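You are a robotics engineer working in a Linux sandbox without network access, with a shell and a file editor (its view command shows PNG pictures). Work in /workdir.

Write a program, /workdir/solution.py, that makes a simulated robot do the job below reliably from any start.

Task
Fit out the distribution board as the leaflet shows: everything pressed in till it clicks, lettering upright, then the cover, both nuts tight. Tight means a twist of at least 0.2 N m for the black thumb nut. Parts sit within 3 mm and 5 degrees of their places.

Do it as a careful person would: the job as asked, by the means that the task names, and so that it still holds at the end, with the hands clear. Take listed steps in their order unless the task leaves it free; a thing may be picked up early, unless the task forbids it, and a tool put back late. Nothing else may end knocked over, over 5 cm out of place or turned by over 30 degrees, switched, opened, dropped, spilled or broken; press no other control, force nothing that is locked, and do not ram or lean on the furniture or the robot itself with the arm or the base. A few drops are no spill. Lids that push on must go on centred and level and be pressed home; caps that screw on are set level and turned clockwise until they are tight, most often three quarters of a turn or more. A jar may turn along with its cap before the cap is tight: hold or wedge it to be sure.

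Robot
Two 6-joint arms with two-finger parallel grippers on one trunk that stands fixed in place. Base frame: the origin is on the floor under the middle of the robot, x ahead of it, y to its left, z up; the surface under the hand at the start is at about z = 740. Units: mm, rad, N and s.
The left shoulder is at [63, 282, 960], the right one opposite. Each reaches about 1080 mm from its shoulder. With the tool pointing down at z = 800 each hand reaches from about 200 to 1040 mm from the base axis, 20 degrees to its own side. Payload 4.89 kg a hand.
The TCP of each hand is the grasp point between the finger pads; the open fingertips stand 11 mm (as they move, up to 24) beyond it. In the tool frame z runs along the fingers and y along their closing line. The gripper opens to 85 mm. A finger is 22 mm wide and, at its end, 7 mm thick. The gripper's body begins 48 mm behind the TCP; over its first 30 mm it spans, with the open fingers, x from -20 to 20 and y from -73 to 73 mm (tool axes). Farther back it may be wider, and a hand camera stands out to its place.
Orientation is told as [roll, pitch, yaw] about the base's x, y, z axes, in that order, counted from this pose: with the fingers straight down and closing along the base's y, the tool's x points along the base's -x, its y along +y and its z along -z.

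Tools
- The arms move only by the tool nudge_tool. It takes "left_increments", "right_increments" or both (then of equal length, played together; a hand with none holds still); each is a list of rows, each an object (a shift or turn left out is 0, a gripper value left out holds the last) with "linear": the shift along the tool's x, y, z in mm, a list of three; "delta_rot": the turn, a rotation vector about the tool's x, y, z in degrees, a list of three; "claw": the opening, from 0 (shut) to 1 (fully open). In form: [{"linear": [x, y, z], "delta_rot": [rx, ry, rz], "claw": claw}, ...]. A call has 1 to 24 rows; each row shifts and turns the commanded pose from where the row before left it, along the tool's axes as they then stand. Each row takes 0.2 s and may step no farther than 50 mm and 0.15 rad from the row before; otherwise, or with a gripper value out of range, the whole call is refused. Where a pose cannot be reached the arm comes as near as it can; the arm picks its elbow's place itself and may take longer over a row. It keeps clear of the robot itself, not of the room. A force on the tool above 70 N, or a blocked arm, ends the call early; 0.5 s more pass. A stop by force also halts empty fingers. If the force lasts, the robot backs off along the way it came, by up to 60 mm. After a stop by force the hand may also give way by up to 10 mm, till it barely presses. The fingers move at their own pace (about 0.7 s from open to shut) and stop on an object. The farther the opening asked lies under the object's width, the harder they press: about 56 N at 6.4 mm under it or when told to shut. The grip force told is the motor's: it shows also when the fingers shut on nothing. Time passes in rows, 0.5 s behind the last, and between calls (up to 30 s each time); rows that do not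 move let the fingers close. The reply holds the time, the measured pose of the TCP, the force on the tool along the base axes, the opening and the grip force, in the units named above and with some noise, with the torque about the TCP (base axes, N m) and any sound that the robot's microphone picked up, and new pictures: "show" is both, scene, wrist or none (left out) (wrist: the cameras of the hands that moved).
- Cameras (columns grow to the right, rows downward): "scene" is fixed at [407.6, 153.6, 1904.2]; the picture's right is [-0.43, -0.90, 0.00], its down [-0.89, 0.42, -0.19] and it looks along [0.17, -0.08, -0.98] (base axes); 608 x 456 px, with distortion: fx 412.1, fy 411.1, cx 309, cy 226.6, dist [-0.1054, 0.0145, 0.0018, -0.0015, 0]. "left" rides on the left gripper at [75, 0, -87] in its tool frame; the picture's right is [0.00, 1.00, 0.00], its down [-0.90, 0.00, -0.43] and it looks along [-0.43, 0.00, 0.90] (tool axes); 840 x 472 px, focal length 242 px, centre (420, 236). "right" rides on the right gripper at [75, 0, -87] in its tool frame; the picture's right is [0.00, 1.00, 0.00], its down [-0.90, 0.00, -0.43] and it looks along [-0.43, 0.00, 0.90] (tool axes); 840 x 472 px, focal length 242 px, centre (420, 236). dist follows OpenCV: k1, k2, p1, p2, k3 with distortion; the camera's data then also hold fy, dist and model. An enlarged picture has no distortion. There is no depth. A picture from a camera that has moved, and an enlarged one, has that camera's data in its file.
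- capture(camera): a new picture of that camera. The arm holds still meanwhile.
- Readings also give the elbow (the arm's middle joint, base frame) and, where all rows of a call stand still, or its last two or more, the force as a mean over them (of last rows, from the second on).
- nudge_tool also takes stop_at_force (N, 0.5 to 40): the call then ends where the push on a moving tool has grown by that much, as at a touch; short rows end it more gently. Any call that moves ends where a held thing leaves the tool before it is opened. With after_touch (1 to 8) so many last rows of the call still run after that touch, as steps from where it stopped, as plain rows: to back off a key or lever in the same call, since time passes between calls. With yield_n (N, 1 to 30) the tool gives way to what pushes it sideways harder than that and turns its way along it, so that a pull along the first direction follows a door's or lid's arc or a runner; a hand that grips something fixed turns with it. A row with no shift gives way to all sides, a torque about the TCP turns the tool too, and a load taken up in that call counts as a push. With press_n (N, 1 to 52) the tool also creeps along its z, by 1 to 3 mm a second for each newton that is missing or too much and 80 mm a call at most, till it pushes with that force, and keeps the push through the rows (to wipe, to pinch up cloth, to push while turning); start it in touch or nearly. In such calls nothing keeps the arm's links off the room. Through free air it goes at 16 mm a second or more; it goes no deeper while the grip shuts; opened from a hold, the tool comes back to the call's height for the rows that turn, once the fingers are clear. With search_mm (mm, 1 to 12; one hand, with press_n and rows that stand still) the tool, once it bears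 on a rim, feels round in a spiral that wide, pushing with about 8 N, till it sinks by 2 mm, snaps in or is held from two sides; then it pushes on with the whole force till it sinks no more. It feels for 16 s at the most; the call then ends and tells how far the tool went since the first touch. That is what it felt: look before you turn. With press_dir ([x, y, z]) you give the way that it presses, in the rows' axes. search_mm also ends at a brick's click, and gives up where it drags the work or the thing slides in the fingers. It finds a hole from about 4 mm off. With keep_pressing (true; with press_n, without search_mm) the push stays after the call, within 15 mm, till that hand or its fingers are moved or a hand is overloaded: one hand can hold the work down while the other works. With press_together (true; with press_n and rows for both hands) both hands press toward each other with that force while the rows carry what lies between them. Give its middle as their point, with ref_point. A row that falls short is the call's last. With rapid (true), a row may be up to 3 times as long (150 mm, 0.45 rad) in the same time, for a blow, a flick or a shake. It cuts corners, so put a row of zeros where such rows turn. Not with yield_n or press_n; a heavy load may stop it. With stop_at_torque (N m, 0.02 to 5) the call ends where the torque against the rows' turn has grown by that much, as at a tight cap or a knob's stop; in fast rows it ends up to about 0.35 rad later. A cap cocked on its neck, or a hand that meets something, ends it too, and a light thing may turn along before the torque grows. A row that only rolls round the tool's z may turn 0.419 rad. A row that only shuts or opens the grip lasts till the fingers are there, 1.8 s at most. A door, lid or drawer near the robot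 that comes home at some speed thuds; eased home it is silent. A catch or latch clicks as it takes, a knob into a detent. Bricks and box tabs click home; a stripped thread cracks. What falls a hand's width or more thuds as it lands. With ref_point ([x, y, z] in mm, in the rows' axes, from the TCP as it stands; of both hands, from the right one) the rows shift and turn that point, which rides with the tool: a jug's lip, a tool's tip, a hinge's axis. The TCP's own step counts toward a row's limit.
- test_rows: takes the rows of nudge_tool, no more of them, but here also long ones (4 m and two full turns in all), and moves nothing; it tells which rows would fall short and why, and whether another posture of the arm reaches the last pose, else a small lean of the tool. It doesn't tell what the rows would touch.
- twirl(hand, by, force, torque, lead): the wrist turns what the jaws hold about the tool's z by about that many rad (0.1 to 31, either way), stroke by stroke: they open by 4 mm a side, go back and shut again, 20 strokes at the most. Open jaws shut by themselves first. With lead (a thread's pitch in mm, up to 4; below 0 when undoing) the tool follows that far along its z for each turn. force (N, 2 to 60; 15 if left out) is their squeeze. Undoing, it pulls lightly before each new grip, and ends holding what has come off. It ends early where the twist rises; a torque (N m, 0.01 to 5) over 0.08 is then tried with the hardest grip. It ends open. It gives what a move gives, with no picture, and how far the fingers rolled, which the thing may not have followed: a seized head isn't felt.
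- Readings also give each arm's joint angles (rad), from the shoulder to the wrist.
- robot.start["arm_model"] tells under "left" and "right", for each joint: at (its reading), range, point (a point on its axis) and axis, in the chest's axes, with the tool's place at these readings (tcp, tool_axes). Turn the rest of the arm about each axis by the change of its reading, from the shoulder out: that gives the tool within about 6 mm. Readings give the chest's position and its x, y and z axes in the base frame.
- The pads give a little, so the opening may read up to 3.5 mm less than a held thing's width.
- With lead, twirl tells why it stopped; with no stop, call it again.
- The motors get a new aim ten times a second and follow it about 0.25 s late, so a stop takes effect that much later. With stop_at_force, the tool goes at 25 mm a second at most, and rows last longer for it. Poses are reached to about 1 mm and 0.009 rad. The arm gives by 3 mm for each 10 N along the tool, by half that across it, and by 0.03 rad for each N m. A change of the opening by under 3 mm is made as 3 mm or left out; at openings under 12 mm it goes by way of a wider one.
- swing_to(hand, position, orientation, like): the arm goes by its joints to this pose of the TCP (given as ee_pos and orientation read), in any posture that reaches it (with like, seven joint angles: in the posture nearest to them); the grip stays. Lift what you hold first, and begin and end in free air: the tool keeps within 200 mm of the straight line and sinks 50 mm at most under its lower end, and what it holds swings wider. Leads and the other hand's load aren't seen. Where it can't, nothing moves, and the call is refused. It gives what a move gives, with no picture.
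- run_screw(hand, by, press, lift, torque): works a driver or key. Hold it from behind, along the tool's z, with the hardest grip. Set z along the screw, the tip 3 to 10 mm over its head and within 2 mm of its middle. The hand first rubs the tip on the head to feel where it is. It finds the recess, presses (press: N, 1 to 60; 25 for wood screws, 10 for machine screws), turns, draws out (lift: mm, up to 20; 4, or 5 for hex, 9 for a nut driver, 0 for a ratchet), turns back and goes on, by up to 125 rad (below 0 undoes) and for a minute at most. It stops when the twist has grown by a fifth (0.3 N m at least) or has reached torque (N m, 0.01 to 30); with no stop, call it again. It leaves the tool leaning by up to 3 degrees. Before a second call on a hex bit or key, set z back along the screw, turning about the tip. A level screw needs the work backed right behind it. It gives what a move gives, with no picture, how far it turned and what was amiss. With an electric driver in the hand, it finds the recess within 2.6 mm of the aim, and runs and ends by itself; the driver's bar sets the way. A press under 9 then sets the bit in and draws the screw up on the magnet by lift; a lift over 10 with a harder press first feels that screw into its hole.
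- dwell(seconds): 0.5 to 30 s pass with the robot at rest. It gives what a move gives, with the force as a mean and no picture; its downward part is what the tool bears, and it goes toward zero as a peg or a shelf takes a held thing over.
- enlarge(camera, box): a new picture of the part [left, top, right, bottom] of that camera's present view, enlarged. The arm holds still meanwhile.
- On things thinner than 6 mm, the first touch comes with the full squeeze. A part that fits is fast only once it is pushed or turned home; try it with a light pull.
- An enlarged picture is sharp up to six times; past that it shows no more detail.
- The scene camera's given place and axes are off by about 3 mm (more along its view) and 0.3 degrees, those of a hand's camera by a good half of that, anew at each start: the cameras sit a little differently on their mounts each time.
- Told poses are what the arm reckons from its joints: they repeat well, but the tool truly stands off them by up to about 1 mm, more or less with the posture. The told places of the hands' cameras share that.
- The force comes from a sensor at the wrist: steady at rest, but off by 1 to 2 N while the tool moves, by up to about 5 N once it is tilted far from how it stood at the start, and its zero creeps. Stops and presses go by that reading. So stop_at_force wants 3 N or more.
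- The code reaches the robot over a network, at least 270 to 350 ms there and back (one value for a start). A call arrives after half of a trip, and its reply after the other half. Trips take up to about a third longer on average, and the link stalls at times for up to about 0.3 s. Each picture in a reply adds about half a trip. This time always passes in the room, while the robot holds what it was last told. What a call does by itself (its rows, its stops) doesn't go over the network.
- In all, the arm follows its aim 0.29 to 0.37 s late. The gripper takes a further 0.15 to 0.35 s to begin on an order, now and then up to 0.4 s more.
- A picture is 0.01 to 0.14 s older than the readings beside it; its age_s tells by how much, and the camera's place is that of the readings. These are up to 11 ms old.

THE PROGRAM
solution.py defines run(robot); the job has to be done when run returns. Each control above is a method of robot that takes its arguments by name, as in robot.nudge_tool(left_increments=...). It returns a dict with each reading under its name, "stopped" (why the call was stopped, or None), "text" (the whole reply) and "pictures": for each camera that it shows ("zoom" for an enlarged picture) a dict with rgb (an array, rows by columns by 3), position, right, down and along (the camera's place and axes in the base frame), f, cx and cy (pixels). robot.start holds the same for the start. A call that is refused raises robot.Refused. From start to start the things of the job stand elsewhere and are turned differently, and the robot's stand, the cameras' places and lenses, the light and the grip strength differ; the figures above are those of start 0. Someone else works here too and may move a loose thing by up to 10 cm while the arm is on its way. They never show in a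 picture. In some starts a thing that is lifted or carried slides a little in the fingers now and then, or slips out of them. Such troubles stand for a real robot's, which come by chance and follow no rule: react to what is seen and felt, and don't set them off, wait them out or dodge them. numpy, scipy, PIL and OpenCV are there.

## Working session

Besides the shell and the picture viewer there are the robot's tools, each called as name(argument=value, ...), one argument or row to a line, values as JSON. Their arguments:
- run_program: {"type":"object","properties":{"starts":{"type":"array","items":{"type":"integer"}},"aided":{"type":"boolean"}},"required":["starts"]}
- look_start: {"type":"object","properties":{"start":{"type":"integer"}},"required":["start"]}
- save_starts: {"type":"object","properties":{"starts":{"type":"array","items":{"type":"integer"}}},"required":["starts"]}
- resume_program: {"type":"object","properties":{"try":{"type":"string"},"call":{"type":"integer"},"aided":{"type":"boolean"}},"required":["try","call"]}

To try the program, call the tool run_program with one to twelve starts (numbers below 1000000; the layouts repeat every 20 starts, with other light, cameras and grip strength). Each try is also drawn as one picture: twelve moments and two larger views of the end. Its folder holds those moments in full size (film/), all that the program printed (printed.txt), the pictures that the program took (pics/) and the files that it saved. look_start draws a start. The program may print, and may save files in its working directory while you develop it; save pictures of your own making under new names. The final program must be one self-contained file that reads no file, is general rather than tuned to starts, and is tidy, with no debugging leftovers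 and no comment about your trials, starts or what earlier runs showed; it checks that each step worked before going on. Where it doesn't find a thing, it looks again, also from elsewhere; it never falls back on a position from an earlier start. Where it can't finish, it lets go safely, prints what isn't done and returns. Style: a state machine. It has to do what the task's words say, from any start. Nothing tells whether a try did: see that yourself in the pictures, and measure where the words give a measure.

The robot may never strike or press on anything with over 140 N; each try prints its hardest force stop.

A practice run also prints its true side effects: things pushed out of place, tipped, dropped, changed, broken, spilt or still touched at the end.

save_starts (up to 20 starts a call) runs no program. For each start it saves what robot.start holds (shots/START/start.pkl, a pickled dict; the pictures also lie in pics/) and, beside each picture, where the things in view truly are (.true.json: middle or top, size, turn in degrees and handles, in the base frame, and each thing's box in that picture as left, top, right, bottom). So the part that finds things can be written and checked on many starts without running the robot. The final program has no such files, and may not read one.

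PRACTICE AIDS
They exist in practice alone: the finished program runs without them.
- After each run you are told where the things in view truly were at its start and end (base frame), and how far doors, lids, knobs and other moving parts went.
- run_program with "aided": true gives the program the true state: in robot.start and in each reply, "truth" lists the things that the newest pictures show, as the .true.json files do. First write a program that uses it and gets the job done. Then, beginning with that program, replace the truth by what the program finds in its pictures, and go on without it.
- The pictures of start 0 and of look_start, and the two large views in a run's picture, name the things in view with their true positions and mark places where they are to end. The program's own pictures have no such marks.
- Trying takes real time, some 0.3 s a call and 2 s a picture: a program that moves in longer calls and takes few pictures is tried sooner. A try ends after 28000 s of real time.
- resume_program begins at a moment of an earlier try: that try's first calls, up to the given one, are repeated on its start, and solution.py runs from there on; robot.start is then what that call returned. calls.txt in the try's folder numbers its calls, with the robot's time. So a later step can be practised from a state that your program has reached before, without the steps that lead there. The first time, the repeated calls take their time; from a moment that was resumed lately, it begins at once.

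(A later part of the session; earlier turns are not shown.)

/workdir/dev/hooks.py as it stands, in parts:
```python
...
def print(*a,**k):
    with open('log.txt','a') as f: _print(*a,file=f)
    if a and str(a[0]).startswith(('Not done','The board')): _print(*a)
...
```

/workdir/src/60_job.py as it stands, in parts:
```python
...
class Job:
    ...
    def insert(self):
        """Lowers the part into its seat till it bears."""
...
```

View /workdir/runs/017_start103/film.png

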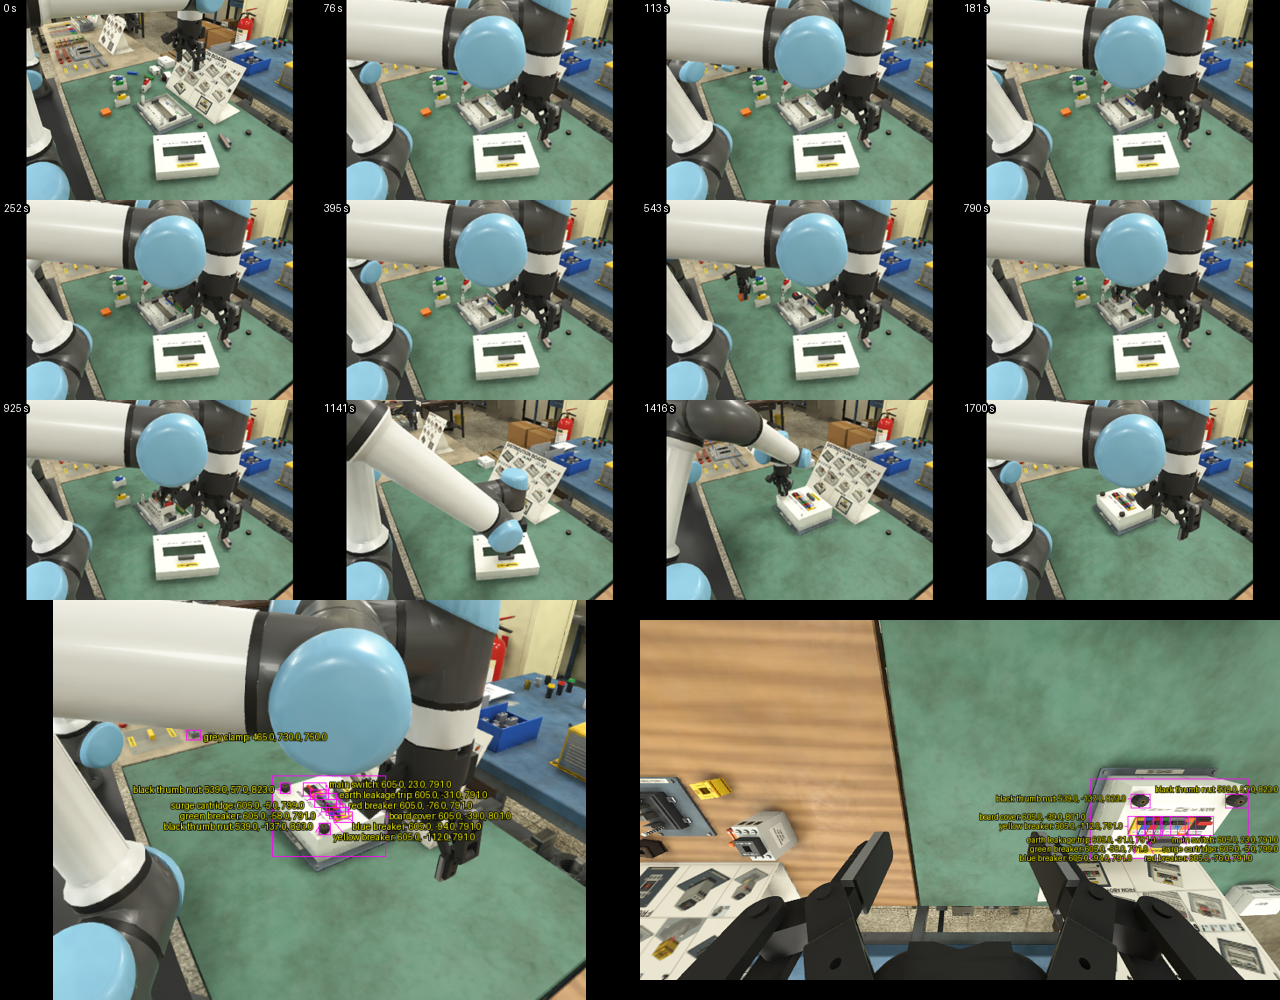

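run_program(
  starts=[204,207,208,210,211,214,215,217,223,225,229,220],
)

```text
start 204: the program ran to its end; ended at 1855 s after 780 calls; force stops 0; side effects: none; picture: runs/018_start204/film.png
truly, at the start (base frame, mm): board cover middle [679.0, -338.0, 773.0], turned -170.0 degrees; neutral bar middle [788.0, 117.0, 748.0], turned -89.0 degrees; earth bar middle [526.0, 107.0, 748.0], turned -67.0 degrees; main switch middle [713.0, 346.0, 758.0], turned -82.0 degrees; surge base middle [860.0, 334.0, 749.0], turned 90.0 degrees; surge cartridge middle [889.0, 226.0, 749.0], turned -164.0 degrees; earth leakage trip middle [716.0, 155.0, 758.0], turned 108.0 degrees; green breaker middle [693.0, 216.0, 777.0], turned -87.0 degrees; red breaker middle [616.0, 111.0, 777.0], turned -82.0 degrees; blue breaker middle [597.0, 294.0, 777.0], turned -92.0 degrees; yellow breaker middle [635.0, 155.0, 777.0], turned -90.0 degrees; comb busbar middle [841.0, -512.0, 750.0], turned 150.0 degrees; black thumb nut middle [907.0, -402.0, 748.0], turned -89.0 degrees; black thumb nut middle [833.0, -123.0, 748.0], turned -3.0 degrees
truly, at the end (base frame, mm): board cover middle [705.0, -90.0, 801.0], turned -90.0 degrees; neutral bar middle [773.0, -45.0, 766.0], turned -90.0 degrees; earth bar middle [773.0, -135.0, 766.0], turned -90.0 degrees; main switch middle [705.0, -27.0, 791.0], turned -90.0 degrees; surge base middle [705.0, -54.0, 777.0], turned -90.0 degrees; surge cartridge middle [705.0, -54.0, 799.0], turned -90.0 degrees; earth leakage trip middle [705.0, -81.0, 791.0], turned -90.0 degrees; green breaker middle [705.0, -108.0, 791.0], turned -90.0 degrees; red breaker middle [705.0, -126.0, 791.0], turned -90.0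 degrees; blue breaker middle [705.0, -144.0, 791.0], turned -90.0 degrees; yellow breaker middle [705.0, -162.0, 791.0], turned -90.0 degrees; comb busbar middle [662.0, -126.0, 800.0], turned -90.0 degrees; black thumb nut middle [639.0, -187.0, 823.0], turned 169.0 degrees; black thumb nut middle [639.0, 7.0, 823.0], turned 6.0 degrees; clear shroud middle [425.0, 680.0, 752.0], turned -90.0 degrees; grey clamp middle [565.0, 680.0, 750.0], turned 0.0 degrees
The board is fitted out.

start 207: the program ran to its end; ended at 1609 s after 673 calls; force stops 0; side effects: none; picture: runs/018_start207/film.png
truly, at the start (base frame, mm): board cover middle [554.0, -461.0, 773.0], turned -21.0 degrees; neutral bar middle [738.0, 169.0, 748.0], turned -50.0 degrees; earth bar middle [697.0, 323.0, 748.0], turned -127.0 degrees; main switch middle [877.0, 215.0, 758.0], turned 135.0 degrees; surge base middle [435.0, 392.0, 749.0], turned 131.0 degrees; surge cartridge middle [520.0, 300.0, 749.0], turned 110.0 degrees; earth leakage trip middle [739.0, -93.0, 777.0], turned -175.0 degrees; green breaker middle [436.0, 85.0, 777.0], turned -81.0 degrees; red breaker middle [625.0, 103.0, 777.0], turned -83.0 degrees; blue breaker middle [405.0, 235.0, 777.0], turned -74.0 degrees; yellow breaker middle [458.0, 171.0, 777.0], turned -101.0 degrees; comb busbar middle [844.0, -457.0, 750.0], turned -137.0 degrees; black thumb nut middle [423.0, -54.0, 748.0], turned 147.0 degrees; black thumb nut middle [753.0, -434.0, 748.0], turned -121.0 degrees; board leaflet middle [876.0, -92.0, 873.0], turned -90.0 degrees
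truly, at the end (base frame, mm): board cover middle [605.0, -90.0, 801.0], turned -90.0 degrees; neutral bar middle [673.0, -45.0, 766.0], turned -90.0 degrees; earth bar middle [673.0, -135.0, 766.0], turned -90.0 degrees; main switch middle [605.0, -27.0, 791.0], turned -90.0 degrees; surge base middle [605.0, -54.0, 777.0], turned -90.0 degrees; surge cartridge middle [605.0, -55.0, 799.0], turned -90.0 degrees; earth leakage trip middle [605.0, -81.0, 791.0], turned -90.0 degrees; green breaker middle [605.0, -108.0, 791.0], turned -90.0 degrees; red breaker middle [605.0, -126.0, 791.0], turned -90.0 degrees; blue breaker middle [605.0, -144.0, 791.0], turned -90.0 degrees; yellow breaker middle [605.0, -162.0, 791.0], turned -90.0 degrees; comb busbar middle [562.0, -126.0, 800.0], turned -90.0 degrees; black thumb nut middle [539.0, 7.0, 823.0], turned 124.0 degrees; black thumb nut middle [539.0, -187.0, 823.0], turned -127.0 degrees; grey clamp middle [465.0, 680.0, 750.0], turned 0.0 degrees; grey clamp middle [527.0, 680.0, 750.0], turned 0.0 degrees
The board is fitted out.

start 208: the program ran to its end; ended at 1518 s after 619 calls; force stops 0; side effects: none; picture: runs/018_start208/film.png
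truly, at the start (base frame, mm): board cover middle [591.0, -299.0, 773.0], turned 33.0 degrees; neutral bar middle [806.0, 363.0, 748.0], turned -31.0 degrees; earth bar middle [712.0, 380.0, 748.0], turned 176.0 degrees; main switch middle [702.0, 247.0, 758.0], turned 54.0 degrees; surge base middle [429.0, 48.0, 749.0], turned 161.0 degrees; surge cartridge middle [602.0, 301.0, 749.0], turned 19.0 degrees; earth leakage trip middle [648.0, 486.0, 758.0], turned -137.0 degrees; green breaker middle [514.0, 303.0, 777.0], turned -92.0 degrees; red breaker middle [531.0, 200.0, 777.0], turned -86.0 degrees; blue breaker middle [474.0, 357.0, 777.0], turned -108.0 degrees; yellow breaker middle [499.0, 254.0, 777.0], turned -107.0 degrees; comb busbar middle [835.0, -348.0, 750.0], turned 68.0 degrees; black thumb nut middle [751.0, -43.0, 748.0], turned 64.0 degrees; black thumb nut middle [779.0, -233.0, 748.0], turned 87.0 degrees; parts box middle [920.0, 490.0, 765.0], turned -86.0 degrees; board leaflet middle [879.0, 10.0, 873.0], turned -90.0 degrees
truly, at the end (base frame, mm): board cover middle [605.0, 10.0, 801.0], turned -90.0 degrees; neutral bar middle [673.0, 55.0, 766.0], turned -90.0 degrees; earth bar middle [673.0, -35.0, 766.0], turned -90.0 degrees; main switch middle [605.0, 73.0, 791.0], turned -90.0 degrees; surge cartridge middle [605.0, 46.0, 799.0], turned -90.0 degrees; earth leakage trip middle [605.0, 19.0, 791.0], turned -90.0 degrees; green breaker middle [605.0, -8.0, 791.0], turned -90.0 degrees; red breaker middle [605.0, -26.0, 791.0], turned -90.0 degrees; blue breaker middle [605.0, -44.0, 791.0], turned -90.0 degrees; yellow breaker middle [605.0, -62.0, 791.0], turned -90.0 degrees; comb busbar middle [562.0, -26.0, 800.0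], turned -90.0 degrees; black thumb nut middle [539.0, 107.0, 823.0], turned 64.0 degrees; black thumb nut middle [539.0, -87.0, 823.0], turned 52.0 degrees; grey clamp middle [465.0, 780.0, 750.0], turned 0.0 degrees; grey clamp middle [527.0, 780.0, 750.0], turned 0.0 degrees
The board is fitted out.

start 210: the program ran to its end; ended at 1478 s after 619 calls; force stops 0; side effects: none; picture: runs/018_start210/film.png
truly, at the start (base frame, mm): board cover middle [621.0, -375.0, 773.0], turned 32.0 degrees; neutral bar middle [730.0, 316.0, 748.0], turned -113.0 degrees; earth bar middle [621.0, 302.0, 748.0], turned -64.0 degrees; main switch middle [846.0, 69.0, 777.0], turned -177.0 degrees; surge base middle [493.0, 385.0, 749.0], turned -1.0 degrees; surge cartridge middle [827.0, 310.0, 749.0], turned -107.0 degrees; earth leakage trip middle [729.0, 465.0, 758.0], turned -67.0 degrees; green breaker middle [518.0, 151.0, 777.0], turned -91.0 degrees; red breaker middle [517.0, 65.0, 777.0], turned -64.0 degrees; blue breaker middle [761.0, 223.0, 777.0], turned -68.0 degrees; yellow breaker middle [651.0, 139.0, 777.0], turned -79.0 degrees; comb busbar middle [813.0, -430.0, 750.0], turned 80.0 degrees; black thumb nut middle [829.0, -279.0, 748.0], turned -87.0 degrees; black thumb nut middle [894.0, -372.0, 748.0], turned -155.0 degrees
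truly, at the end (base frame, mm): board cover middle [704.0, -40.0, 801.0], turned -90.0 degrees; neutral bar middle [773.0, 5.0, 766.0], turned 90.0 degrees; earth bar middle [773.0, -85.0, 766.0], turned -90.0 degrees; main switch middle [705.0, 23.0, 791.0], turned -90.0 degrees; surge base middle [705.0, -4.0, 777.0], turned -90.0 degrees; surge cartridge middle [705.0, -4.0, 799.0], turned -90.0 degrees; earth leakage trip middle [705.0, -31.0, 791.0], turned -90.0 degrees; green breaker middle [705.0, -58.0, 791.0], turned -90.0 degrees; red breaker middle [705.0, -76.0, 791.0], turned -90.0 degrees; blue breaker middle [705.0, -94.0, 791.0], turned -90.0 degrees; yellow breaker middle [705.0, -112.0, 791.0], turned -90.0 degrees; comb busbar middle [662.0, -76.0, 800.0], turned -90.0 degrees; black thumb nut middle [639.0, 57.0, 823.0], turned -53.0 degrees; black thumb nut middle [639.0, -137.0, 823.0], turned 172.0 degrees; clear shroud middle [425.0, 730.0, 752.0], turned -90.0 degrees; grey clamp middle [565.0, 730.0, 750.0], turned 0.0 degrees
The board is fitted out.

start 211: the program ran to its end; ended at 1608 s after 666 calls; force stops 0; side effects: none; picture: runs/018_start211/film.png
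truly, at the start (base frame, mm): board cover middle [569.0, -395.0, 773.0], turned -161.0 degrees; neutral bar middle [977.0, 329.0, 748.0], turned 162.0 degrees; earth bar middle [755.0, 270.0, 748.0], turned 111.0 degrees; main switch middle [747.0, 170.0, 777.0], turned -113.0 degrees; surge base middle [481.0, 254.0, 749.0], turned -142.0 degrees; surge cartridge middle [838.0, 280.0, 749.0], turned -67.0 degrees; earth leakage trip middle [701.0, 408.0, 758.0], turned 149.0 degrees; green breaker middle [602.0, 262.0, 777.0], turned -78.0 degrees; red breaker middle [593.0, 147.0, 777.0], turned -110.0 degrees; blue breaker middle [669.0, 309.0, 777.0], turned -91.0 degrees; yellow breaker middle [602.0, 201.0, 777.0], turned -92.0 degrees; comb busbar middle [774.0, -408.0, 750.0], turned 151.0 degrees; black thumb nut middle [822.0, -270.0, 748.0], turned 46.0 degrees; black thumb nut middle [529.0, -202.0, 748.0], turned 116.0 degrees
truly, at the end (base frame, mm): board cover middle [705.0, -39.0, 801.0], turned -90.0 degrees; neutral bar middle [773.0, 5.0, 766.0], turned -90.0 degrees; earth bar middle [773.0, -85.0, 766.0], turned -90.0 degrees; main switch middle [705.0, 23.0, 791.0], turned -90.0 degrees; surge base middle [705.0, -4.0, 777.0], turned -90.0 degrees; surge cartridge middle [705.0, -4.0, 799.0], turned -90.0 degrees; earth leakage trip middle [705.0, -31.0, 791.0], turned -90.0 degrees; green breaker middle [705.0, -58.0, 791.0], turned -90.0 degrees; red breaker middle [705.0, -76.0, 791.0], turned -90.0 degrees; blue breaker middle [705.0, -94.0, 791.0], turned -90.0 degrees; yellow breaker middle [705.0, -112.0, 791.0], turned -90.0 degrees; comb busbar middle [662.0, -76.0, 800.0], turned -90.0 degrees; black thumb nut middle [639.0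, -137.0, 823.0], turned 23.0 degrees; black thumb nut middle [639.0, 57.0, 823.0], turned 123.0 degrees; clear shroud middle [425.0, 730.0, 752.0], turned -90.0 degrees; grey clamp middle [565.0, 730.0, 750.0], turned 0.0 degrees
The board is fitted out.

start 214: the program ran to its end; ended at 1738 s after 722 calls; force stops 0; side effects: none; picture: runs/018_start214/film.png
truly, at the start (base frame, mm): board cover middle [580.0, -337.0, 773.0], turned -109.0 degrees; neutral bar middle [786.0, 458.0, 748.0], turned -66.0 degrees; earth bar middle [1025.0, 282.0, 748.0], turned 105.0 degrees; main switch middle [859.0, 217.0, 758.0], turned 68.0 degrees; surge base middle [641.0, 412.0, 749.0], turned -12.0 degrees; surge cartridge middle [887.0, 455.0, 749.0], turned -25.0 degrees; earth leakage trip middle [873.0, 334.0, 758.0], turned -58.0 degrees; green breaker middle [564.0, 309.0, 777.0], turned -56.0 degrees; red breaker middle [644.0, 192.0, 777.0], turned -110.0 degrees; blue breaker middle [753.0, 316.0, 777.0], turned -106.0 degrees; yellow breaker middle [697.0, 249.0, 777.0], turned -84.0 degrees; comb busbar middle [918.0, -296.0, 750.0], turned -32.0 degrees; black thumb nut middle [886.0, -76.0, 748.0], turned 168.0 degrees; black thumb nut middle [874.0, -177.0, 748.0], turned -163.0 degrees
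truly, at the end (base frame, mm): board cover middle [755.0, 10.0, 801.0], turned -90.0 degrees; neutral bar middle [823.0, 55.0, 766.0], turned -90.0 degrees; earth bar middle [823.0, -35.0, 766.0], turned 90.0 degrees; main switch middle [755.0, 73.0, 791.0], turned -90.0 degrees; surge base middle [755.0, 46.0, 777.0], turned -90.0 degrees; surge cartridge middle [755.0, 45.0, 799.0], turned -90.0 degrees; earth leakage trip middle [755.0, 19.0, 791.0], turned -90.0 degrees; green breaker middle [755.0, -8.0, 791.0], turned -90.0 degrees; red breaker middle [755.0, -26.0, 791.0], turned -90.0 degrees; blue breaker middle [755.0, -44.0, 791.0], turned -90.0 degrees; yellow breaker middle [755.0, -62.0, 791.0], turned -90.0 degrees; comb busbar middle [712.0, -26.0, 800.0], turned -91.0 degrees; black thumb nut middle [689.0, 107.0, 823.0], turned -175.0 degrees; black thumb nut middle [689.0, -87.0, 823.0], turned -126.0 degrees; clear shroud middle [475.0, 780.0, 752.0], turned -90.0 degrees
The board is fitted out.

start 215: the program ran to its end; ended at 1737 s after 684 calls; force stops 0; side effects: none; picture: runs/018_start215/film.png
truly, at the start (base frame, mm): board cover middle [546.0, -314.0, 773.0], turned -141.0 degrees; neutral bar middle [764.0, 345.0, 748.0], turned -67.0 degrees; earth bar middle [917.0, 308.0, 748.0], turned 49.0 degrees; main switch middle [460.0, 32.0, 758.0], turned -15.0 degrees; surge base middle [551.0, 456.0, 749.0], turned 109.0 degrees; surge cartridge middle [753.0, 228.0, 749.0], turned -142.0 degrees; earth leakage trip middle [711.0, 492.0, 758.0], turned -60.0 degrees; green breaker middle [485.0, 290.0, 777.0], turned -74.0 degrees; red breaker middle [497.0, 198.0, 777.0], turned -83.0 degrees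; blue breaker middle [642.0, 334.0, 777.0], turned -122.0 degrees; yellow breaker middle [644.0, 255.0, 777.0], turned -123.0 degrees; comb busbar middle [818.0, -301.0, 750.0], turned -170.0 degrees; black thumb nut middle [865.0, -369.0, 748.0], turned -113.0 degrees; black thumb nut middle [755.0, -140.0, 748.0], turned 98.0 degrees; board leaflet middle [921.0, 8.0, 873.0], turned -88.0 degrees
truly, at the end (base frame, mm): board cover middle [655.0, 11.0, 801.0], turned -90.0 degrees; neutral bar middle [723.0, 55.0, 766.0], turned -90.0 degrees; earth bar middle [723.0, -35.0, 765.0], turned -90.0 degrees; main switch middle [655.0, 73.0, 791.0], turned -90.0 degrees; surge base middle [655.0, 46.0, 777.0], turned -90.0 degrees; surge cartridge middle [655.0, 46.0, 799.0], turned -90.0 degrees; earth leakage trip middle [655.0, 19.0, 791.0], turned -90.0 degrees; green breaker middle [655.0, -8.0, 791.0], turned -90.0 degrees; red breaker middle [655.0, -26.0, 791.0], turned -90.0 degrees; blue breaker middle [655.0, -44.0, 791.0], turned -90.0 degrees; yellow breaker middle [655.0, -62.0, 791.0], turned -90.0 degrees; comb busbar middle [612.0, -26.0, 800.0], turned -90.0 degrees; black thumb nut middle [589.0, -87.0, 823.0], turned -98.0 degrees; black thumb nut middle [589.0, 107.0, 823.0], turned -176.0 degrees; grey clamp middle [515.0, 780.0, 750.0], turned 0.0 degrees; clear shroud middle [375.0, 780.0, 752.0], turned -90.0 degrees
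The board is fitted out.

start 217: the program ran to its end; ended at 1806 s after 753 calls; force stops 0; side effects: none; picture: runs/018_start217/film.png
truly, at the start (base frame, mm): board cover middle [649.0, -386.0, 773.0], turned 46.0 degrees; neutral bar middle [791.0, 215.0, 748.0], turned 20.0 degrees; earth bar middle [872.0, 410.0, 748.0], turned -180.0 degrees; main switch middle [881.0, 181.0, 758.0], turned 59.0 degrees; surge base middle [601.0, 240.0, 749.0], turned 98.0 degrees; surge cartridge middle [676.0, 470.0, 749.0], turned 5.0 degrees; earth leakage trip middle [1009.0, 353.0, 758.0], turned -45.0 degrees; green breaker middle [809.0, 294.0, 777.0], turned -58.0 degrees; red breaker middle [578.0, 100.0, 777.0], turned -90.0 degrees; blue breaker middle [619.0, 322.0, 777.0], turned -93.0 degrees; yellow breaker middle [690.0, 182.0, 777.0], turned -92.0 degrees; comb busbar middle [893.0, -454.0, 750.0], turned -2.0 degrees; black thumb nut middle [730.0, -187.0, 748.0], turned 50.0 degrees; black thumb nut middle [894.0, -204.0, 748.0], turned 72.0 degrees
truly, at the end (base frame, mm): board cover middle [754.0, 9.0, 801.0], turned -90.0 degrees; neutral bar middle [823.0, 55.0, 766.0], turned 90.0 degrees; earth bar middle [823.0, -35.0, 766.0], turned -90.0 degrees; main switch middle [755.0, 73.0, 791.0], turned -90.0 degrees; surge base middle [755.0, 46.0, 777.0], turned -90.0 degrees; surge cartridge middle [755.0, 46.0, 799.0], turned -90.0 degrees; earth leakage trip middle [755.0, 19.0, 791.0], turned -90.0 degrees; green breaker middle [755.0, -8.0, 791.0], turned -90.0 degrees; red breaker middle [755.0, -26.0, 791.0], turned -90.0 degrees; blue breaker middle [755.0, -44.0, 791.0], turned -90.0 degrees; yellow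 breaker middle [755.0, -62.0, 791.0], turned -90.0 degrees; comb busbar middle [712.0, -26.0, 800.0], turned -90.0 degrees; black thumb nut middle [689.0, 107.0, 823.0], turned 3.0 degrees; black thumb nut middle [689.0, -87.0, 823.0], turned 82.0 degrees; clear shroud middle [475.0, 780.0, 752.0], turned -90.0 degrees
The board is fitted out.

start 223: the program ran to its end; ended at 1965 s after 827 calls; force stops 0; side effects: none; picture: runs/018_start223/film.png
truly, at the start (base frame, mm): board cover middle [521.0, -333.0, 773.0], turned 155.0 degrees; neutral bar middle [648.0, 438.0, 748.0], turned 137.0 degrees; earth bar middle [714.0, 324.0, 748.0], turned -67.0 degrees; main switch middle [806.0, 253.0, 758.0], turned 166.0 degrees; surge base middle [526.0, 427.0, 749.0], turned 48.0 degrees; surge cartridge middle [349.0, 106.0, 749.0], turned 2.0 degrees; earth leakage trip middle [802.0, 373.0, 758.0], turned -54.0 degrees; green breaker middle [495.0, 276.0, 777.0], turned -98.0 degrees; red breaker middle [636.0, 207.0, 777.0], turned -56.0 degrees; blue breaker middle [511.0, 328.0, 777.0], turned -83.0 degrees; yellow breaker middle [451.0, 130.0, 777.0], turned -91.0 degrees; comb busbar middle [727.0, -363.0, 750.0], turned 73.0 degrees; black thumb nut middle [698.0, -223.0, 748.0], turned -165.0 degrees; black thumb nut middle [859.0, -376.0, 748.0], turned -175.0 degrees; board leaflet middle [854.0, -33.0, 873.0], turned -87.0 degrees; parts box middle [920.0, 440.0, 765.0], turned -86.0 degrees
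truly, at the end (base frame, mm): board cover middle [605.0, -41.0, 801.0], turned -90.0 degrees; neutral bar middle [673.0, 5.0, 766.0], turned 90.0 degrees; earth bar middle [673.0, -85.0, 766.0], turned 90.0 degrees; main switch middle [605.0, 23.0, 791.0], turned -90.0 degrees; surge base middle [605.0, -4.0, 777.0], turned -90.0 degrees; surge cartridge middle [605.0, -4.0, 799.0], turned -90.0 degrees; earth leakage trip middle [605.0, -31.0, 791.0], turned -90.0 degrees; green breaker middle [605.0, -58.0, 791.0], turned -90.0 degrees; red breaker middle [605.0, -76.0, 791.0], turned -90.0 degrees; blue breaker middle [605.0, -94.0, 791.0], turned -90.0 degrees; yellow breaker middle [605.0, -112.0, 791.0], turned -90.0 degrees; comb busbar middle [562.0, -76.0, 800.0], turned -90.0 degrees; black thumb nut middle [539.0, 57.0, 823.0], turned 153.0 degrees; black thumb nut middle [539.0, -137.0, 823.0], turned -157.0 degrees; grey clamp middle [465.0, 730.0, 750.0], turned 0.0 degrees; grey clamp middle [527.0, 730.0, 750.0], turned 0.0 degrees
The board is fitted out.

start 225: the program ran to its end; ended at 1895 s after 815 calls; force stops 0; side effects: none; picture: runs/018_start225/film.png
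truly, at the start (base frame, mm): board cover middle [644.0, -363.0, 773.0], turned -125.0 degrees; neutral bar middle [809.0, 346.0, 748.0], turned -152.0 degrees; earth bar middle [757.0, 140.0, 748.0], turned 165.0 degrees; main switch middle [754.0, 226.0, 758.0], turned 12.0 degrees; surge base middle [680.0, 360.0, 749.0], turned -178.0 degrees; surge cartridge middle [483.0, 216.0, 749.0], turned 157.0 degrees; earth leakage trip middle [1025.0, 254.0, 758.0], turned 146.0 degrees; green breaker middle [650.0, 254.0, 777.0], turned -84.0 degrees; red breaker middle [538.0, 115.0, 777.0], turned -96.0 degrees; blue breaker middle [557.0, 325.0, 777.0], turned -101.0 degrees; yellow breaker middle [643.0, 200.0, 777.0], turned -65.0 degrees; comb busbar middle [880.0, -501.0, 750.0], turned 23.0 degrees; black thumb nut middle [531.0, -34.0, 748.0], turned 80.0 degrees; black thumb nut middle [846.0, 17.0, 748.0], turned -88.0 degrees; board leaflet middle [979.0, -40.0, 873.0], turned -90.0 degrees
truly, at the end (base frame, mm): board cover middle [705.0, -40.0, 801.0], turned -90.0 degrees; neutral bar middle [773.0, 5.0, 766.0], turned -90.0 degrees; earth bar middle [773.0, -85.0, 766.0], turned 90.0 degrees; main switch middle [705.0, 23.0, 791.0], turned -90.0 degrees; surge base middle [705.0, -4.0, 777.0], turned -90.0 degrees; surge cartridge middle [705.0, -4.0, 799.0], turned -90.0 degrees; earth leakage trip middle [705.0, -31.0, 791.0], turned -90.0 degrees; green breaker middle [705.0, -58.0, 791.0], turned -90.0 degrees; red breaker middle [705.0, -76.0, 791.0], turned -90.0 degrees; blue breaker middle [705.0, -94.0, 791.0], turned -90.0 degrees; yellow breaker middle [705.0, -112.0, 791.0], turned -90.0 degrees; comb busbar middle [662.0, -76.0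, 800.0], turned -90.0 degrees; black thumb nut middle [639.0, 57.0, 823.0], turned 62.0 degrees; black thumb nut middle [639.0, -137.0, 823.0], turned -127.0 degrees; clear shroud middle [425.0, 730.0, 752.0], turned -90.0 degrees; grey clamp middle [565.0, 730.0, 750.0], turned 0.0 degrees
The board is fitted out.

start 229: the program ran to its end; ended at 1804 s after 754 calls; force stops 0; side effects: none; picture: runs/018_start229/film.png
truly, at the start (base frame, mm): board cover middle [615.0, -382.0, 773.0], turned 83.0 degrees; neutral bar middle [648.0, 477.0, 748.0], turned 53.0 degrees; earth bar middle [772.0, 166.0, 748.0], turned -74.0 degrees; main switch middle [827.0, 397.0, 758.0], turned -17.0 degrees; surge base middle [520.0, 123.0, 749.0], turned 158.0 degrees; surge cartridge middle [900.0, 237.0, 749.0], turned -41.0 degrees; earth leakage trip middle [424.0, 86.0, 758.0], turned 142.0 degrees; green breaker middle [621.0, 258.0, 777.0], turned -102.0 degrees; red breaker middle [648.0, 149.0, 777.0], turned -86.0 degrees; blue breaker middle [658.0, 315.0, 777.0], turned -100.0 degrees; yellow breaker middle [663.0, 213.0, 777.0], turned -92.0 degrees; comb busbar middle [974.0, -416.0, 750.0], turned -21.0 degrees; black thumb nut middle [518.0, -1.0, 748.0], turned 82.0 degrees; black thumb nut middle [841.0, -281.0, 748.0], turned 75.0 degrees
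truly, at the end (base frame, mm): board cover middle [705.0, -40.0, 801.0], turned -90.0 degrees; neutral bar middle [773.0, 5.0, 766.0], turned 90.0 degrees; earth bar middle [773.0, -85.0, 766.0], turned -90.0 degrees; main switch middle [705.0, 23.0, 791.0], turned -90.0 degrees; surge base middle [705.0, -4.0, 777.0], turned -90.0 degrees; surge cartridge middle [705.0, -4.0, 799.0], turned -90.0 degrees; earth leakage trip middle [705.0, -31.0, 791.0], turned -90.0 degrees; green breaker middle [705.0, -58.0, 791.0], turned -90.0 degrees; red breaker middle [705.0, -76.0, 791.0], turned -90.0 degrees; blue breaker middle [705.0, -94.0, 791.0], turned -90.0 degrees; yellow breaker middle [705.0, -112.0, 791.0], turned -90.0 degrees; comb busbar middle [662.0, -76.0, 800.0], turned -90.0 degrees; black thumb nut middle [639.0, 57.0, 823.0], turned 62.0 degrees; black thumb nut middle [639.0, -137.0, 823.0], turned 53.0 degrees; clear shroud middle [425.0, 730.0, 752.0], turned -90.0 degrees; grey clamp middle [565.0, 730.0, 750.0], turned 0.0 degrees
The board is fitted out.

start 220: the program ran to its end; ended at 1760 s after 692 calls; force stops 0; side effects: none; picture: runs/018_start220/film.png
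truly, at the start (base frame, mm): board cover middle [597.0, -326.0, 773.0], turned 31.0 degrees; neutral bar middle [871.0, 434.0, 748.0], turned 87.0 degrees; earth bar middle [832.0, 291.0, 748.0], turned 97.0 degrees; main switch middle [744.0, 237.0, 758.0], turned 101.0 degrees; surge base middle [689.0, 441.0, 749.0], turned -146.0 degrees; surge cartridge middle [439.0, 302.0, 749.0], turned 78.0 degrees; earth leakage trip middle [947.0, 352.0, 758.0], turned -63.0 degrees; green breaker middle [590.0, 315.0, 777.0], turned -77.0 degrees; red breaker middle [572.0, 186.0, 777.0], turned -85.0 degrees; blue breaker middle [500.0, 229.0, 777.0], turned -87.0 degrees; yellow breaker middle [612.0, 255.0, 777.0], turned -69.0 degrees; comb busbar middle [915.0, -333.0, 750.0], turned 46.0 degrees; black thumb nut middle [806.0, -369.0, 748.0], turned -50.0 degrees; black thumb nut middle [837.0, -305.0, 748.0], turned -104.0 degrees
truly, at the end (base frame, mm): board cover middle [705.0, 10.0, 801.0], turned -90.0 degrees; neutral bar middle [773.0, 55.0, 766.0], turned 90.0 degrees; earth bar middle [773.0, -35.0, 766.0], turned 90.0 degrees; main switch middle [705.0, 73.0, 791.0], turned -90.0 degrees; surge base middle [705.0, 46.0, 777.0], turned -90.0 degrees; surge cartridge middle [705.0, 45.0, 799.0], turned -90.0 degrees; earth leakage trip middle [705.0, 19.0, 791.0], turned -90.0 degrees; green breaker middle [705.0, -8.0, 791.0], turned -90.0 degrees; red breaker middle [705.0, -26.0, 791.0], turned -90.0 degrees; blue breaker middle [705.0, -44.0, 791.0], turned -90.0 degrees; yellow breaker middle [705.0, -62.0, 791.0], turned -90.0 degrees; comb busbar middle [662.0, -26.0, 800.0], turned -90.0 degrees; black thumb nut middle [639.0, -87.0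, 823.0], turned -39.0 degrees; black thumb nut middle [639.0, 107.0, 823.0], turned -87.0 degrees; clear shroud middle [425.0, 780.0, 752.0], turned -90.0 degrees; grey clamp middle [565.0, 780.0, 750.0], turned 0.0 degrees
The board is fitted out.
```

```bash
cd /workdir; export OMP_NUM_THREADS=1 OPENBLAS_NUM_THREADS=1; ls runs/018_start204 runs/018_start204/film; head -5 runs/018_start204/calls.txt; awk '{$1="";$2="";print}' runs/018_start*/calls.txt | sort | uniq -c | sort -rn | head -20; cat runs/018_start*/printed.txt | sort | uniq -c; cat src/[0-9]*.py | cmp - solution.py && echo same_as_src; ls runs/018_start204/pics | tail -5; grep -n "open(\|pickle\|print(" solution.py; grep -n "#" solution.py | grep -v "# ---\|# --" 
```

```text
runs/018_start204:
calls.txt
film
film.png
pics
printed.txt
solution.py

runs/018_start204/film:
00_0s.png
01_74s.png
02_110s.png
03_177s.png
04_281s.png
05_437s.png
06_603s.png
07_847s.png
08_1046s.png
09_1291s.png
10_1566s.png
11_1855s.png
1 2.3 s nudge_tool
2 4.2 s nudge_tool
3 4.5 s enlarge
4 6.2 s enlarge
5 8.9 s nudge_tool
   7347   s nudge_tool
   1184   s enlarge
     73   s twirl
     12 The board is fitted out.
same_as_src
830_zoom.png
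833_zoom.json
833_zoom.png
843_zoom.json
843_zoom.png
1805:            print("The board is fitted out.")
1808:            print(f"Not done, because {self.reason}. Still to fit: {left}.")
262:# A part's frame, as it sits in the board: x along the rail, y to the back, z up from its underside.
626:# For each colour, measured against the mat's: the two ends of its run in (log red/green, log blue/green),
627:# the spread about that run, its log brightness on top and at a side, and what a match is worth.
2050:        # The fingertips reach farther as they shut, so a wide grip is tried before it is shut all the way.
```

```bash
cd /workdir; python3 - <<'E'
import cv2,numpy as np,glob,os
ims=[]
for d in sorted(glob.glob('runs/018_start*')):
    f=sorted(glob.glob(d+'/pics/*zoom.png'),key=lambda f:int(os.path.basename(f).split('_')[0]))[-1]
    im=cv2.resize(cv2.imread(f),(560,315),interpolation=cv2.INTER_AREA); cv2.putText(im,d[-3:],(5,22),0,0.8,(0,255,255),2); ims.append(im)
cv2.imwrite('dev/m.png',np.vstack([np.hstack(ims[i:i+3]) for i in range(0,12,3)]))
E
```

```text
(no output)
```

View /workdir/dev/m.png

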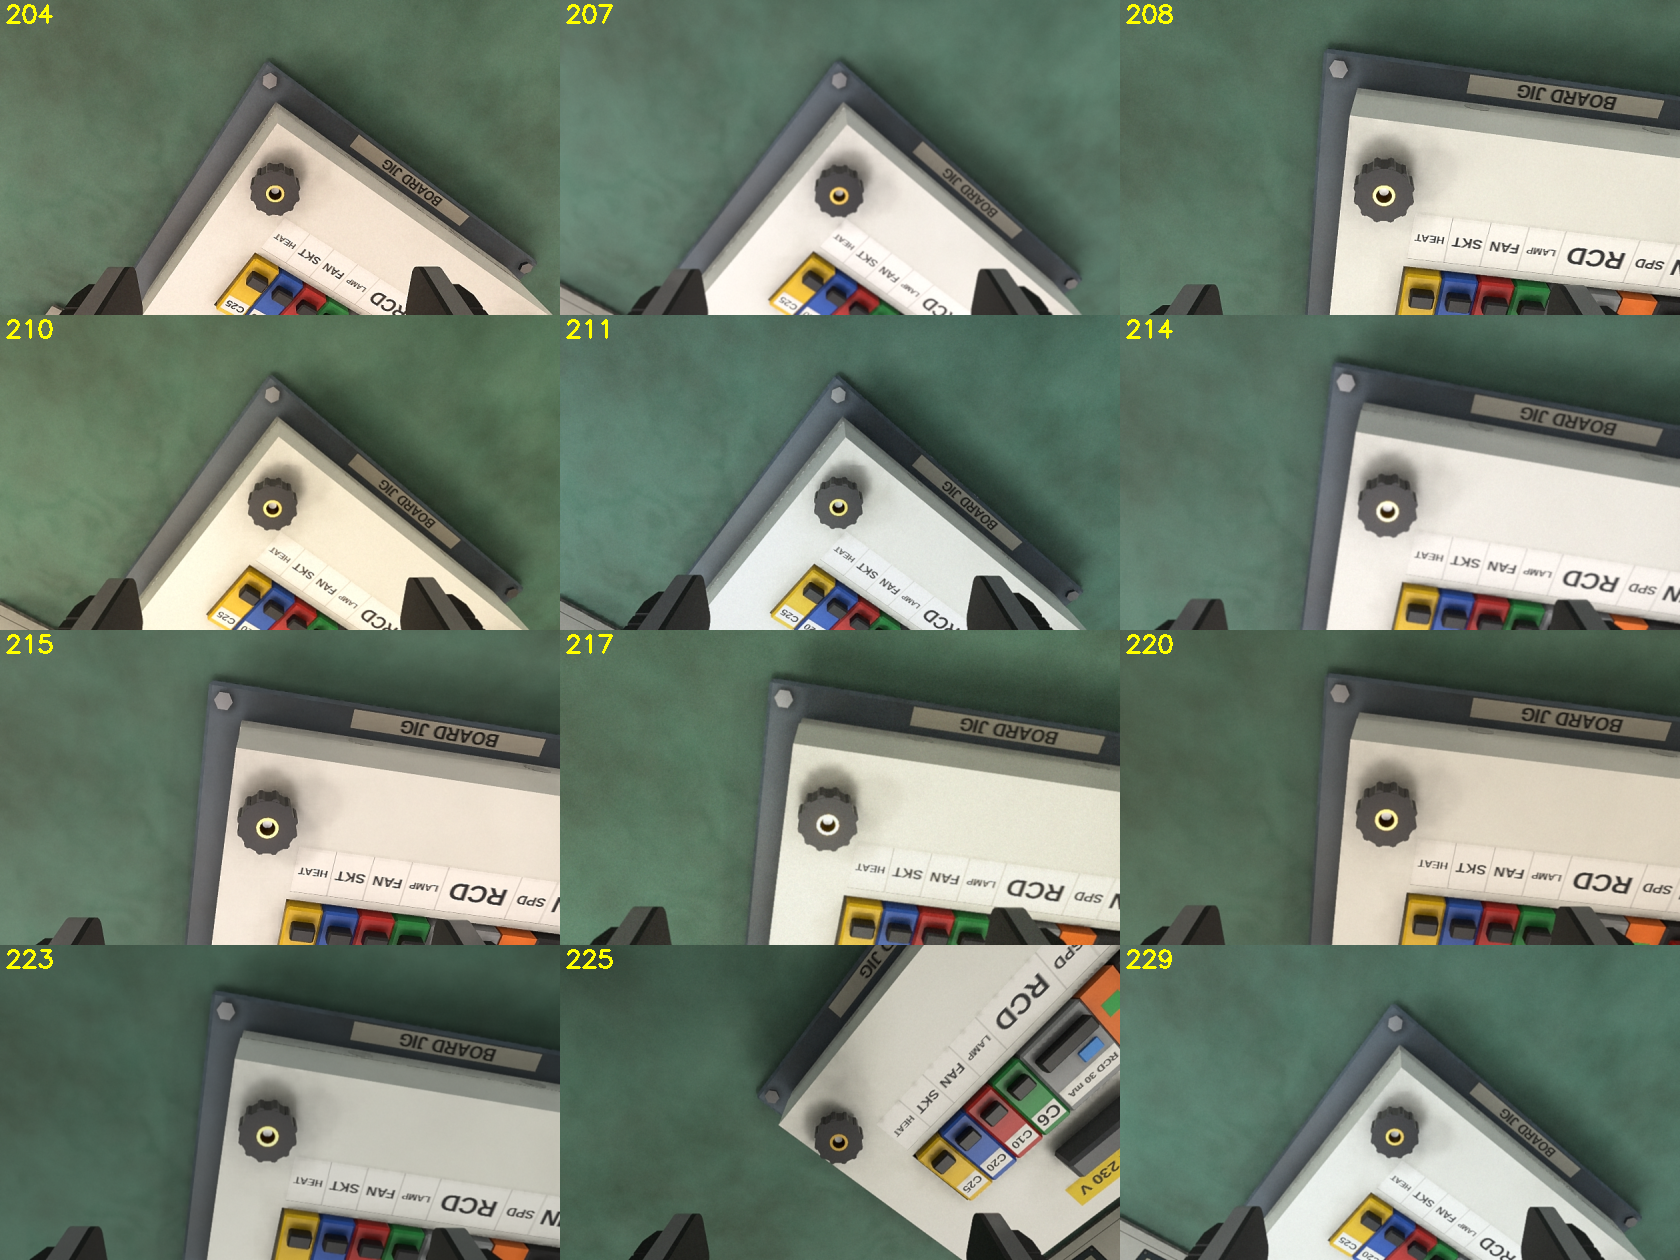

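```bash
cd /workdir; export OMP_NUM_THREADS=1 OPENBLAS_NUM_THREADS=1; for d in runs/018_start*; do echo $d $(grep twirl $d/calls.txt | awk '{printf "%s@%s ",$1,$2}'); done; grep -n "def viewpoints" -A24 src/50_plan.py; cat runs/018_start204/pics/843_zoom.json; cat > dev/t.py <<'E'
import glob,json,os,re,sys,numpy as np
def pics(d):
    fs=sorted(glob.glob(d+'/pics/*zoom.json'),key=lambda f:int(os.path.basename(f).split('_')[0]))
    calls=[int(l.split()[0]) for l in open(d+'/calls.txt') if 'enlarge' in l]
    return [(c,f,json.load(open(f))) for c,f in zip(calls,fs[len(fs)-len(calls):])]
if __name__=='__main__':
    for d in ('runs/016_start100','runs/016_start105'):
        log=open(d+'/log.txt').read(); st=[(int(c),s) for s,c in re.findall(r'== (\w+) .*call=(\d+)',log)]
        by={}
        for c,f,j in pics(d):
            s=[s for k,s in st if k<c][-1]
            by.setdefault(s,[]).append((round(j['position'][2]),round(j['f'])))
        for s,v in by.items(): print(d[-3:],s,v[:14])
E
python3 dev/t.py
```

```text
runs/018_start204 724@1470.9 725@1536.8 726@1565.8 734@1597.1 773@1741.4 774@1807.6 775@1844.3
runs/018_start207 621@1246.9 622@1310.2 623@1345.6 666@1499.2 667@1562.5 668@1598.7
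runs/018_start208 583@1187.0 584@1254.8 585@1291.5 612@1406.5 613@1471.3 614@1507.4
runs/018_start210 580@1150.5 581@1214.3 582@1249.1 611@1369.0 612@1431.0 613@1466.8
runs/018_start211 634@1279.1 635@1345.1 636@1381.3 659@1493.2 660@1560.4 661@1598.1
runs/018_start214 684@1408.8 685@1474.8 686@1510.3 715@1626.9 716@1691.0 717@1726.8
runs/018_start215 652@1407.7 653@1473.2 654@1509.2 677@1622.3 678@1689.3 679@1725.7
runs/018_start217 717@1465.5 718@1531.8 719@1567.8 746@1693.1 747@1758.3 748@1794.8
runs/018_start220 654@1403.3 655@1467.9 656@1504.2 685@1643.5 686@1710.6 687@1747.6
runs/018_start223 790@1629.1 791@1696.0 792@1732.4 820@1852.3 821@1917.9 822@1954.2
runs/018_start225 777@1559.5 778@1624.2 779@1661.3 808@1780.2 809@1846.8 810@1882.9
runs/018_start229 722@1479.0 723@1544.3 724@1580.3 747@1692.2 748@1756.8 749@1793.0
288:def viewpoints(hands, point, normal, obstacles, blockers, heights):
289-    """Hands and poses from which a camera sees a point that faces along normal: the best first, well apart."""
290-    offsets = [(r * np.cos(a), r * np.sin(a), up) for r in (0, 70, 130, 190) for up in heights
291-               for a in np.radians(range(0, 360 if r else 1, 30))]
292-    rolls = np.radians(range(-150, 151, 30))
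293-    positions, offers = np.repeat(point + np.array(offsets), len(rolls), axis=0), []
294-    for hand in hands:
295-        tools = hand.poses(positions, np.tile(-Z, (len(positions), 1)), np.tile(rolls, len(offsets)))
296-        cameras = tools @ hand.whole.camera
297-        sight = point - cameras[:, :3, 3]
298-        _, down, ahead = (unit(sight)[:, None] @ cameras[:, :3, :3])[:, 0].T
299-        facing = -unit(sight) @ normal
300-        cost = np.linalg.norm(sight, axis=1) / 100 + 7 - 3 * facing - 4 * ahead
301-        cost += strain(hand, tools) + crossing(hand, tools)
302-        usable = hand.reaches(tools) & (facing > 0.4) & (ahead > 0.75) & (down < 0.12) & (down > -0.5)
303-        offers += [(cost[i], hand, tools[i], cameras[i, :3, 3]) for i in np.nonzero(usable)[0]]
304-    used = []
305-    for _, hand, tool, eye in sorted(offers, key=lambda offer: offer[0]):
306-        rays = unit(point - eye + 4 * np.vstack([np.eye(3), -np.eye(3)]))
307-        if (all(np.linalg.norm(eye - other) > 110 for other in used)
308-                and (gripper_blocks(OPEN, OPEN).at(tool) + hand.links(tool[None])).gaps(obstacles).min() > 25
309-                and all(shape.cast(T, eye, rays)[0].min() > np.linalg.norm(point - eye) - 8 for shape, T in blockers)):
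310-            used.append(eye)
311-            yield hand, tool
{"position": [580.0, -229.5, 1009.5], "right": [-0.5747, 0.8183, 0.0066], "down": [0.7474, 0.5215, 0.4115], "along": [0.3333, 0.2414, -0.9114], "f": 567.5, "cx": 413.7, "cy": 312.0, "age_s": 0.105}100 survey [(1137, 634), (1138, 362), (1137, 362), (1137, 362), (1136, 362), (1138, 634), (1138, 362), (1137, 362), (1136, 362), (1137, 362), (1065, 483)]
100 read_leaflet [(1065, 827), (1065, 1208)]
100 approach [(937, 457), (933, 368), (936, 350), (877, 403), (942, 379), (935, 434), (934, 370), (877, 389), (942, 381), (951, 342), (950, 322), (857, 431), (985, 338), (943, 431)]
100 set_down [(888, 704), (909, 691), (887, 710), (909, 687), (828, 621), (960, 770), (911, 673), (828, 472), (953, 763), (894, 585), (867, 530)]
100 seek [(1067, 348), (1067, 366), (1067, 343), (1067, 388), (1068, 346), (1067, 365), (1067, 357), (1067, 383), (1068, 350), (1067, 364), (1067, 372), (1067, 344), (1068, 380), (1067, 344)]
100 bring [(900, 589), (900, 590), (898, 432), (970, 582), (979, 568), (993, 541), (999, 575), (999, 549), (1000, 556), (1000, 551), (952, 630), (1004, 280), (968, 515), (967, 581)]
100 insert [(877, 548), (876, 552), (892, 446), (952, 675), (937, 561), (922, 551), (923, 598), (934, 597), (922, 551), (937, 556), (920, 598), (951, 285), (954, 486), (955, 553)]
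100 verify [(940, 761), (939, 761), (954, 738), (1001, 922), (984, 813), (984, 882), (985, 890), (997, 900), (985, 872), (985, 867), (981, 852), (996, 824), (1010, 410), (1005, 610)]
100 identify [(948, 522), (945, 441), (946, 589), (947, 545), (947, 648)]
105 survey [(1138, 634), (1138, 362), (1136, 362), (1138, 362), (1137, 362), (1137, 634), (1137, 362), (1138, 362), (1137, 362), (1137, 362), (1066, 483)]
105 read_leaflet [(1066, 897), (1066, 1208)]
105 approach [(850, 457), (940, 335), (937, 391), (933, 370), (941, 336), (950, 455), (950, 322), (943, 338), (936, 369), (985, 327), (885, 470), (963, 520), (885, 448), (936, 311)]
105 set_down [(914, 632), (887, 710), (822, 654), (826, 626), (894, 524), (868, 496), (922, 813), (850, 714), (869, 493)]
105 bring [(899, 584), (901, 591), (895, 432), (973, 514), (978, 561), (993, 532), (1000, 549), (1000, 554), (1000, 550), (1001, 558), (955, 636), (1003, 279), (969, 518), (970, 577)]
105 insert [(876, 549), (876, 553), (887, 435), (939, 517), (938, 566), (921, 542), (924, 551), (922, 550), (923, 549), (938, 553), (922, 600), (945, 279), (958, 493), (956, 555)]
105 verify [(938, 757), (939, 757), (950, 723), (983, 872), (986, 817), (983, 872), (986, 872), (986, 872), (984, 869), (985, 874), (983, 855), (996, 826), (1004, 402), (1019, 598)]
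105 identify [(946, 611), (946, 469)]
105 seek [(1067, 349), (1068, 365), (1067, 353), (1068, 352), (1067, 349), (1068, 365), (1068, 348), (1067, 367), (1067, 348), (1067, 366), (1067, 349), (1067, 365), (1068, 349), (1068, 365)]
```

```bash
cd /workdir; export OMP_NUM_THREADS=1 OPENBLAS_NUM_THREADS=1; cat > dev/t2.py <<'E'
import sys; sys.path.insert(0,'dev')
from t import *
import cv2
ims=[]
for d in sorted(glob.glob('runs/018_start*')):
    P=pics(d); T={int(l.split()[0]):float(l.split()[1]) for l in open(d+'/calls.txt')}
    seek=lambda j:(abs(j['position'][2]-1067)<4 or abs(j['position'][2]-1137)<4) and j['f']<420
    out=[]
    for i in range(13,len(P)):
        if seek(P[i][2]) and not seek(P[i-1][2]):
            c0,c=P[i-1][0],P[i][0]
            out.append(f"  {c0}->{c} prevz {P[i-1][2]['position'][2]:.0f} dt "+' '.join(f'{T[k]-T[k-1]:.1f}' for k in range(c0+1,c)))
            pair=[cv2.resize(cv2.imread(P[k][1].replace('.json','.png')),(280,157),interpolation=cv2.INTER_AREA) for k in (i-1,i)]
            im=np.hstack(pair); cv2.putText(im,f'{d[-3:]}@{c}',(5,18),0,0.6,(0,255,255),2); ims.append(im)
    print(d[-3:],len(out)); print('\n'.join(out))
while len(ims)%3: ims.append(ims[0]*0)
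cv2.imwrite('dev/m.png',np.vstack([np.hstack(ims[i:i+3]) for i in range(0,len(ims),3)]))
E
python3 dev/t2.py
```

```text
204 3
  208->224 prevz 968 dt 2.0 3.2 1.1 1.2 1.2 1.2 3.4 1.8 1.2 1.6 1.4 1.2 1.5 3.6 2.2
  406->424 prevz 984 dt 2.0 3.4 1.2 1.1 1.1 1.3 3.3 1.8 1.1 1.6 1.6 1.4 2.4 1.3 1.6 2.0 2.0
  740->750 prevz 947 dt 2.3 3.4 1.2 3.4 2.0 1.7 2.6 1.8 2.0
207 2
  172->187 prevz 950 dt 2.0 3.2 1.2 1.1 1.2 1.2 3.3 1.8 1.6 1.7 1.1 1.6 1.8 1.9
  629->639 prevz 946 dt 3.2 3.2 1.2 3.3 2.2 1.8 2.3 1.8 2.0
208 1
  236->238 prevz 946 dt 2.0
210 0

211 2
  265->267 prevz 948 dt 5.3
  337->350 prevz 949 dt 2.2 3.4 1.1 1.2 1.2 1.2 3.4 1.5 1.6 2.4 1.8 1.6
214 1
  27->34 prevz 876 dt 3.5 3.3 1.8 1.9 2.3 2.0
215 0

217 2
  199->216 prevz 950 dt 2.1 3.2 1.3 1.2 1.3 1.2 3.4 2.1 1.6 1.7 1.5 1.6 1.2 1.7 1.8 2.3
  335->351 prevz 855 dt 1.8 3.3 1.3 1.2 1.3 1.3 3.4 1.8 1.3 1.7 1.7 1.2 1.7 2.3 2.2
220 0

223 6
  45->48 prevz 943 dt 2.3 1.3
  219->237 prevz 985 dt 2.3 3.2 1.2 1.2 1.2 1.3 3.4 1.9 1.2 1.6 1.6 1.4 4.4 1.2 1.6 3.1 2.2
  474->492 prevz 985 dt 2.3 3.3 1.3 1.2 1.2 1.2 3.4 1.6 1.2 1.6 1.6 1.5 2.0 1.2 1.7 2.4 2.2
  499->501 prevz 969 dt 4.1
  654->670 prevz 943 dt 2.1 3.2 1.2 1.2 1.2 1.2 3.4 2.5 1.7 1.6 1.5 1.3 1.5 1.5 2.2
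  749->764 prevz 946 dt 2.4 3.2 1.3 1.2 1.3 1.2 3.4 1.9 1.6 1.7 1.3 1.6 2.0 2.2
225 5
  161->173 prevz 952 dt 2.2 3.4 1.2 3.4 1.6 1.6 1.7 1.2 1.5 2.3 2.1
  200->215 prevz 950 dt 2.4 3.2 1.2 1.2 3.4 1.8 1.6 1.6 1.4 3.6 1.2 1.6 1.6 2.2
  248->263 prevz 951 dt 2.6 3.2 1.2 1.2 1.2 1.2 3.4 1.8 1.6 1.5 1.2 1.5 2.2 2.0
  477->479 prevz 936 dt 3.7
  736->749 prevz 948 dt 2.2 3.4 1.2 1.2 1.3 1.2 3.4 2.0 1.6 2.4 1.8 2.0
229 1
  290->292 prevz 1067 dt 4.4
```

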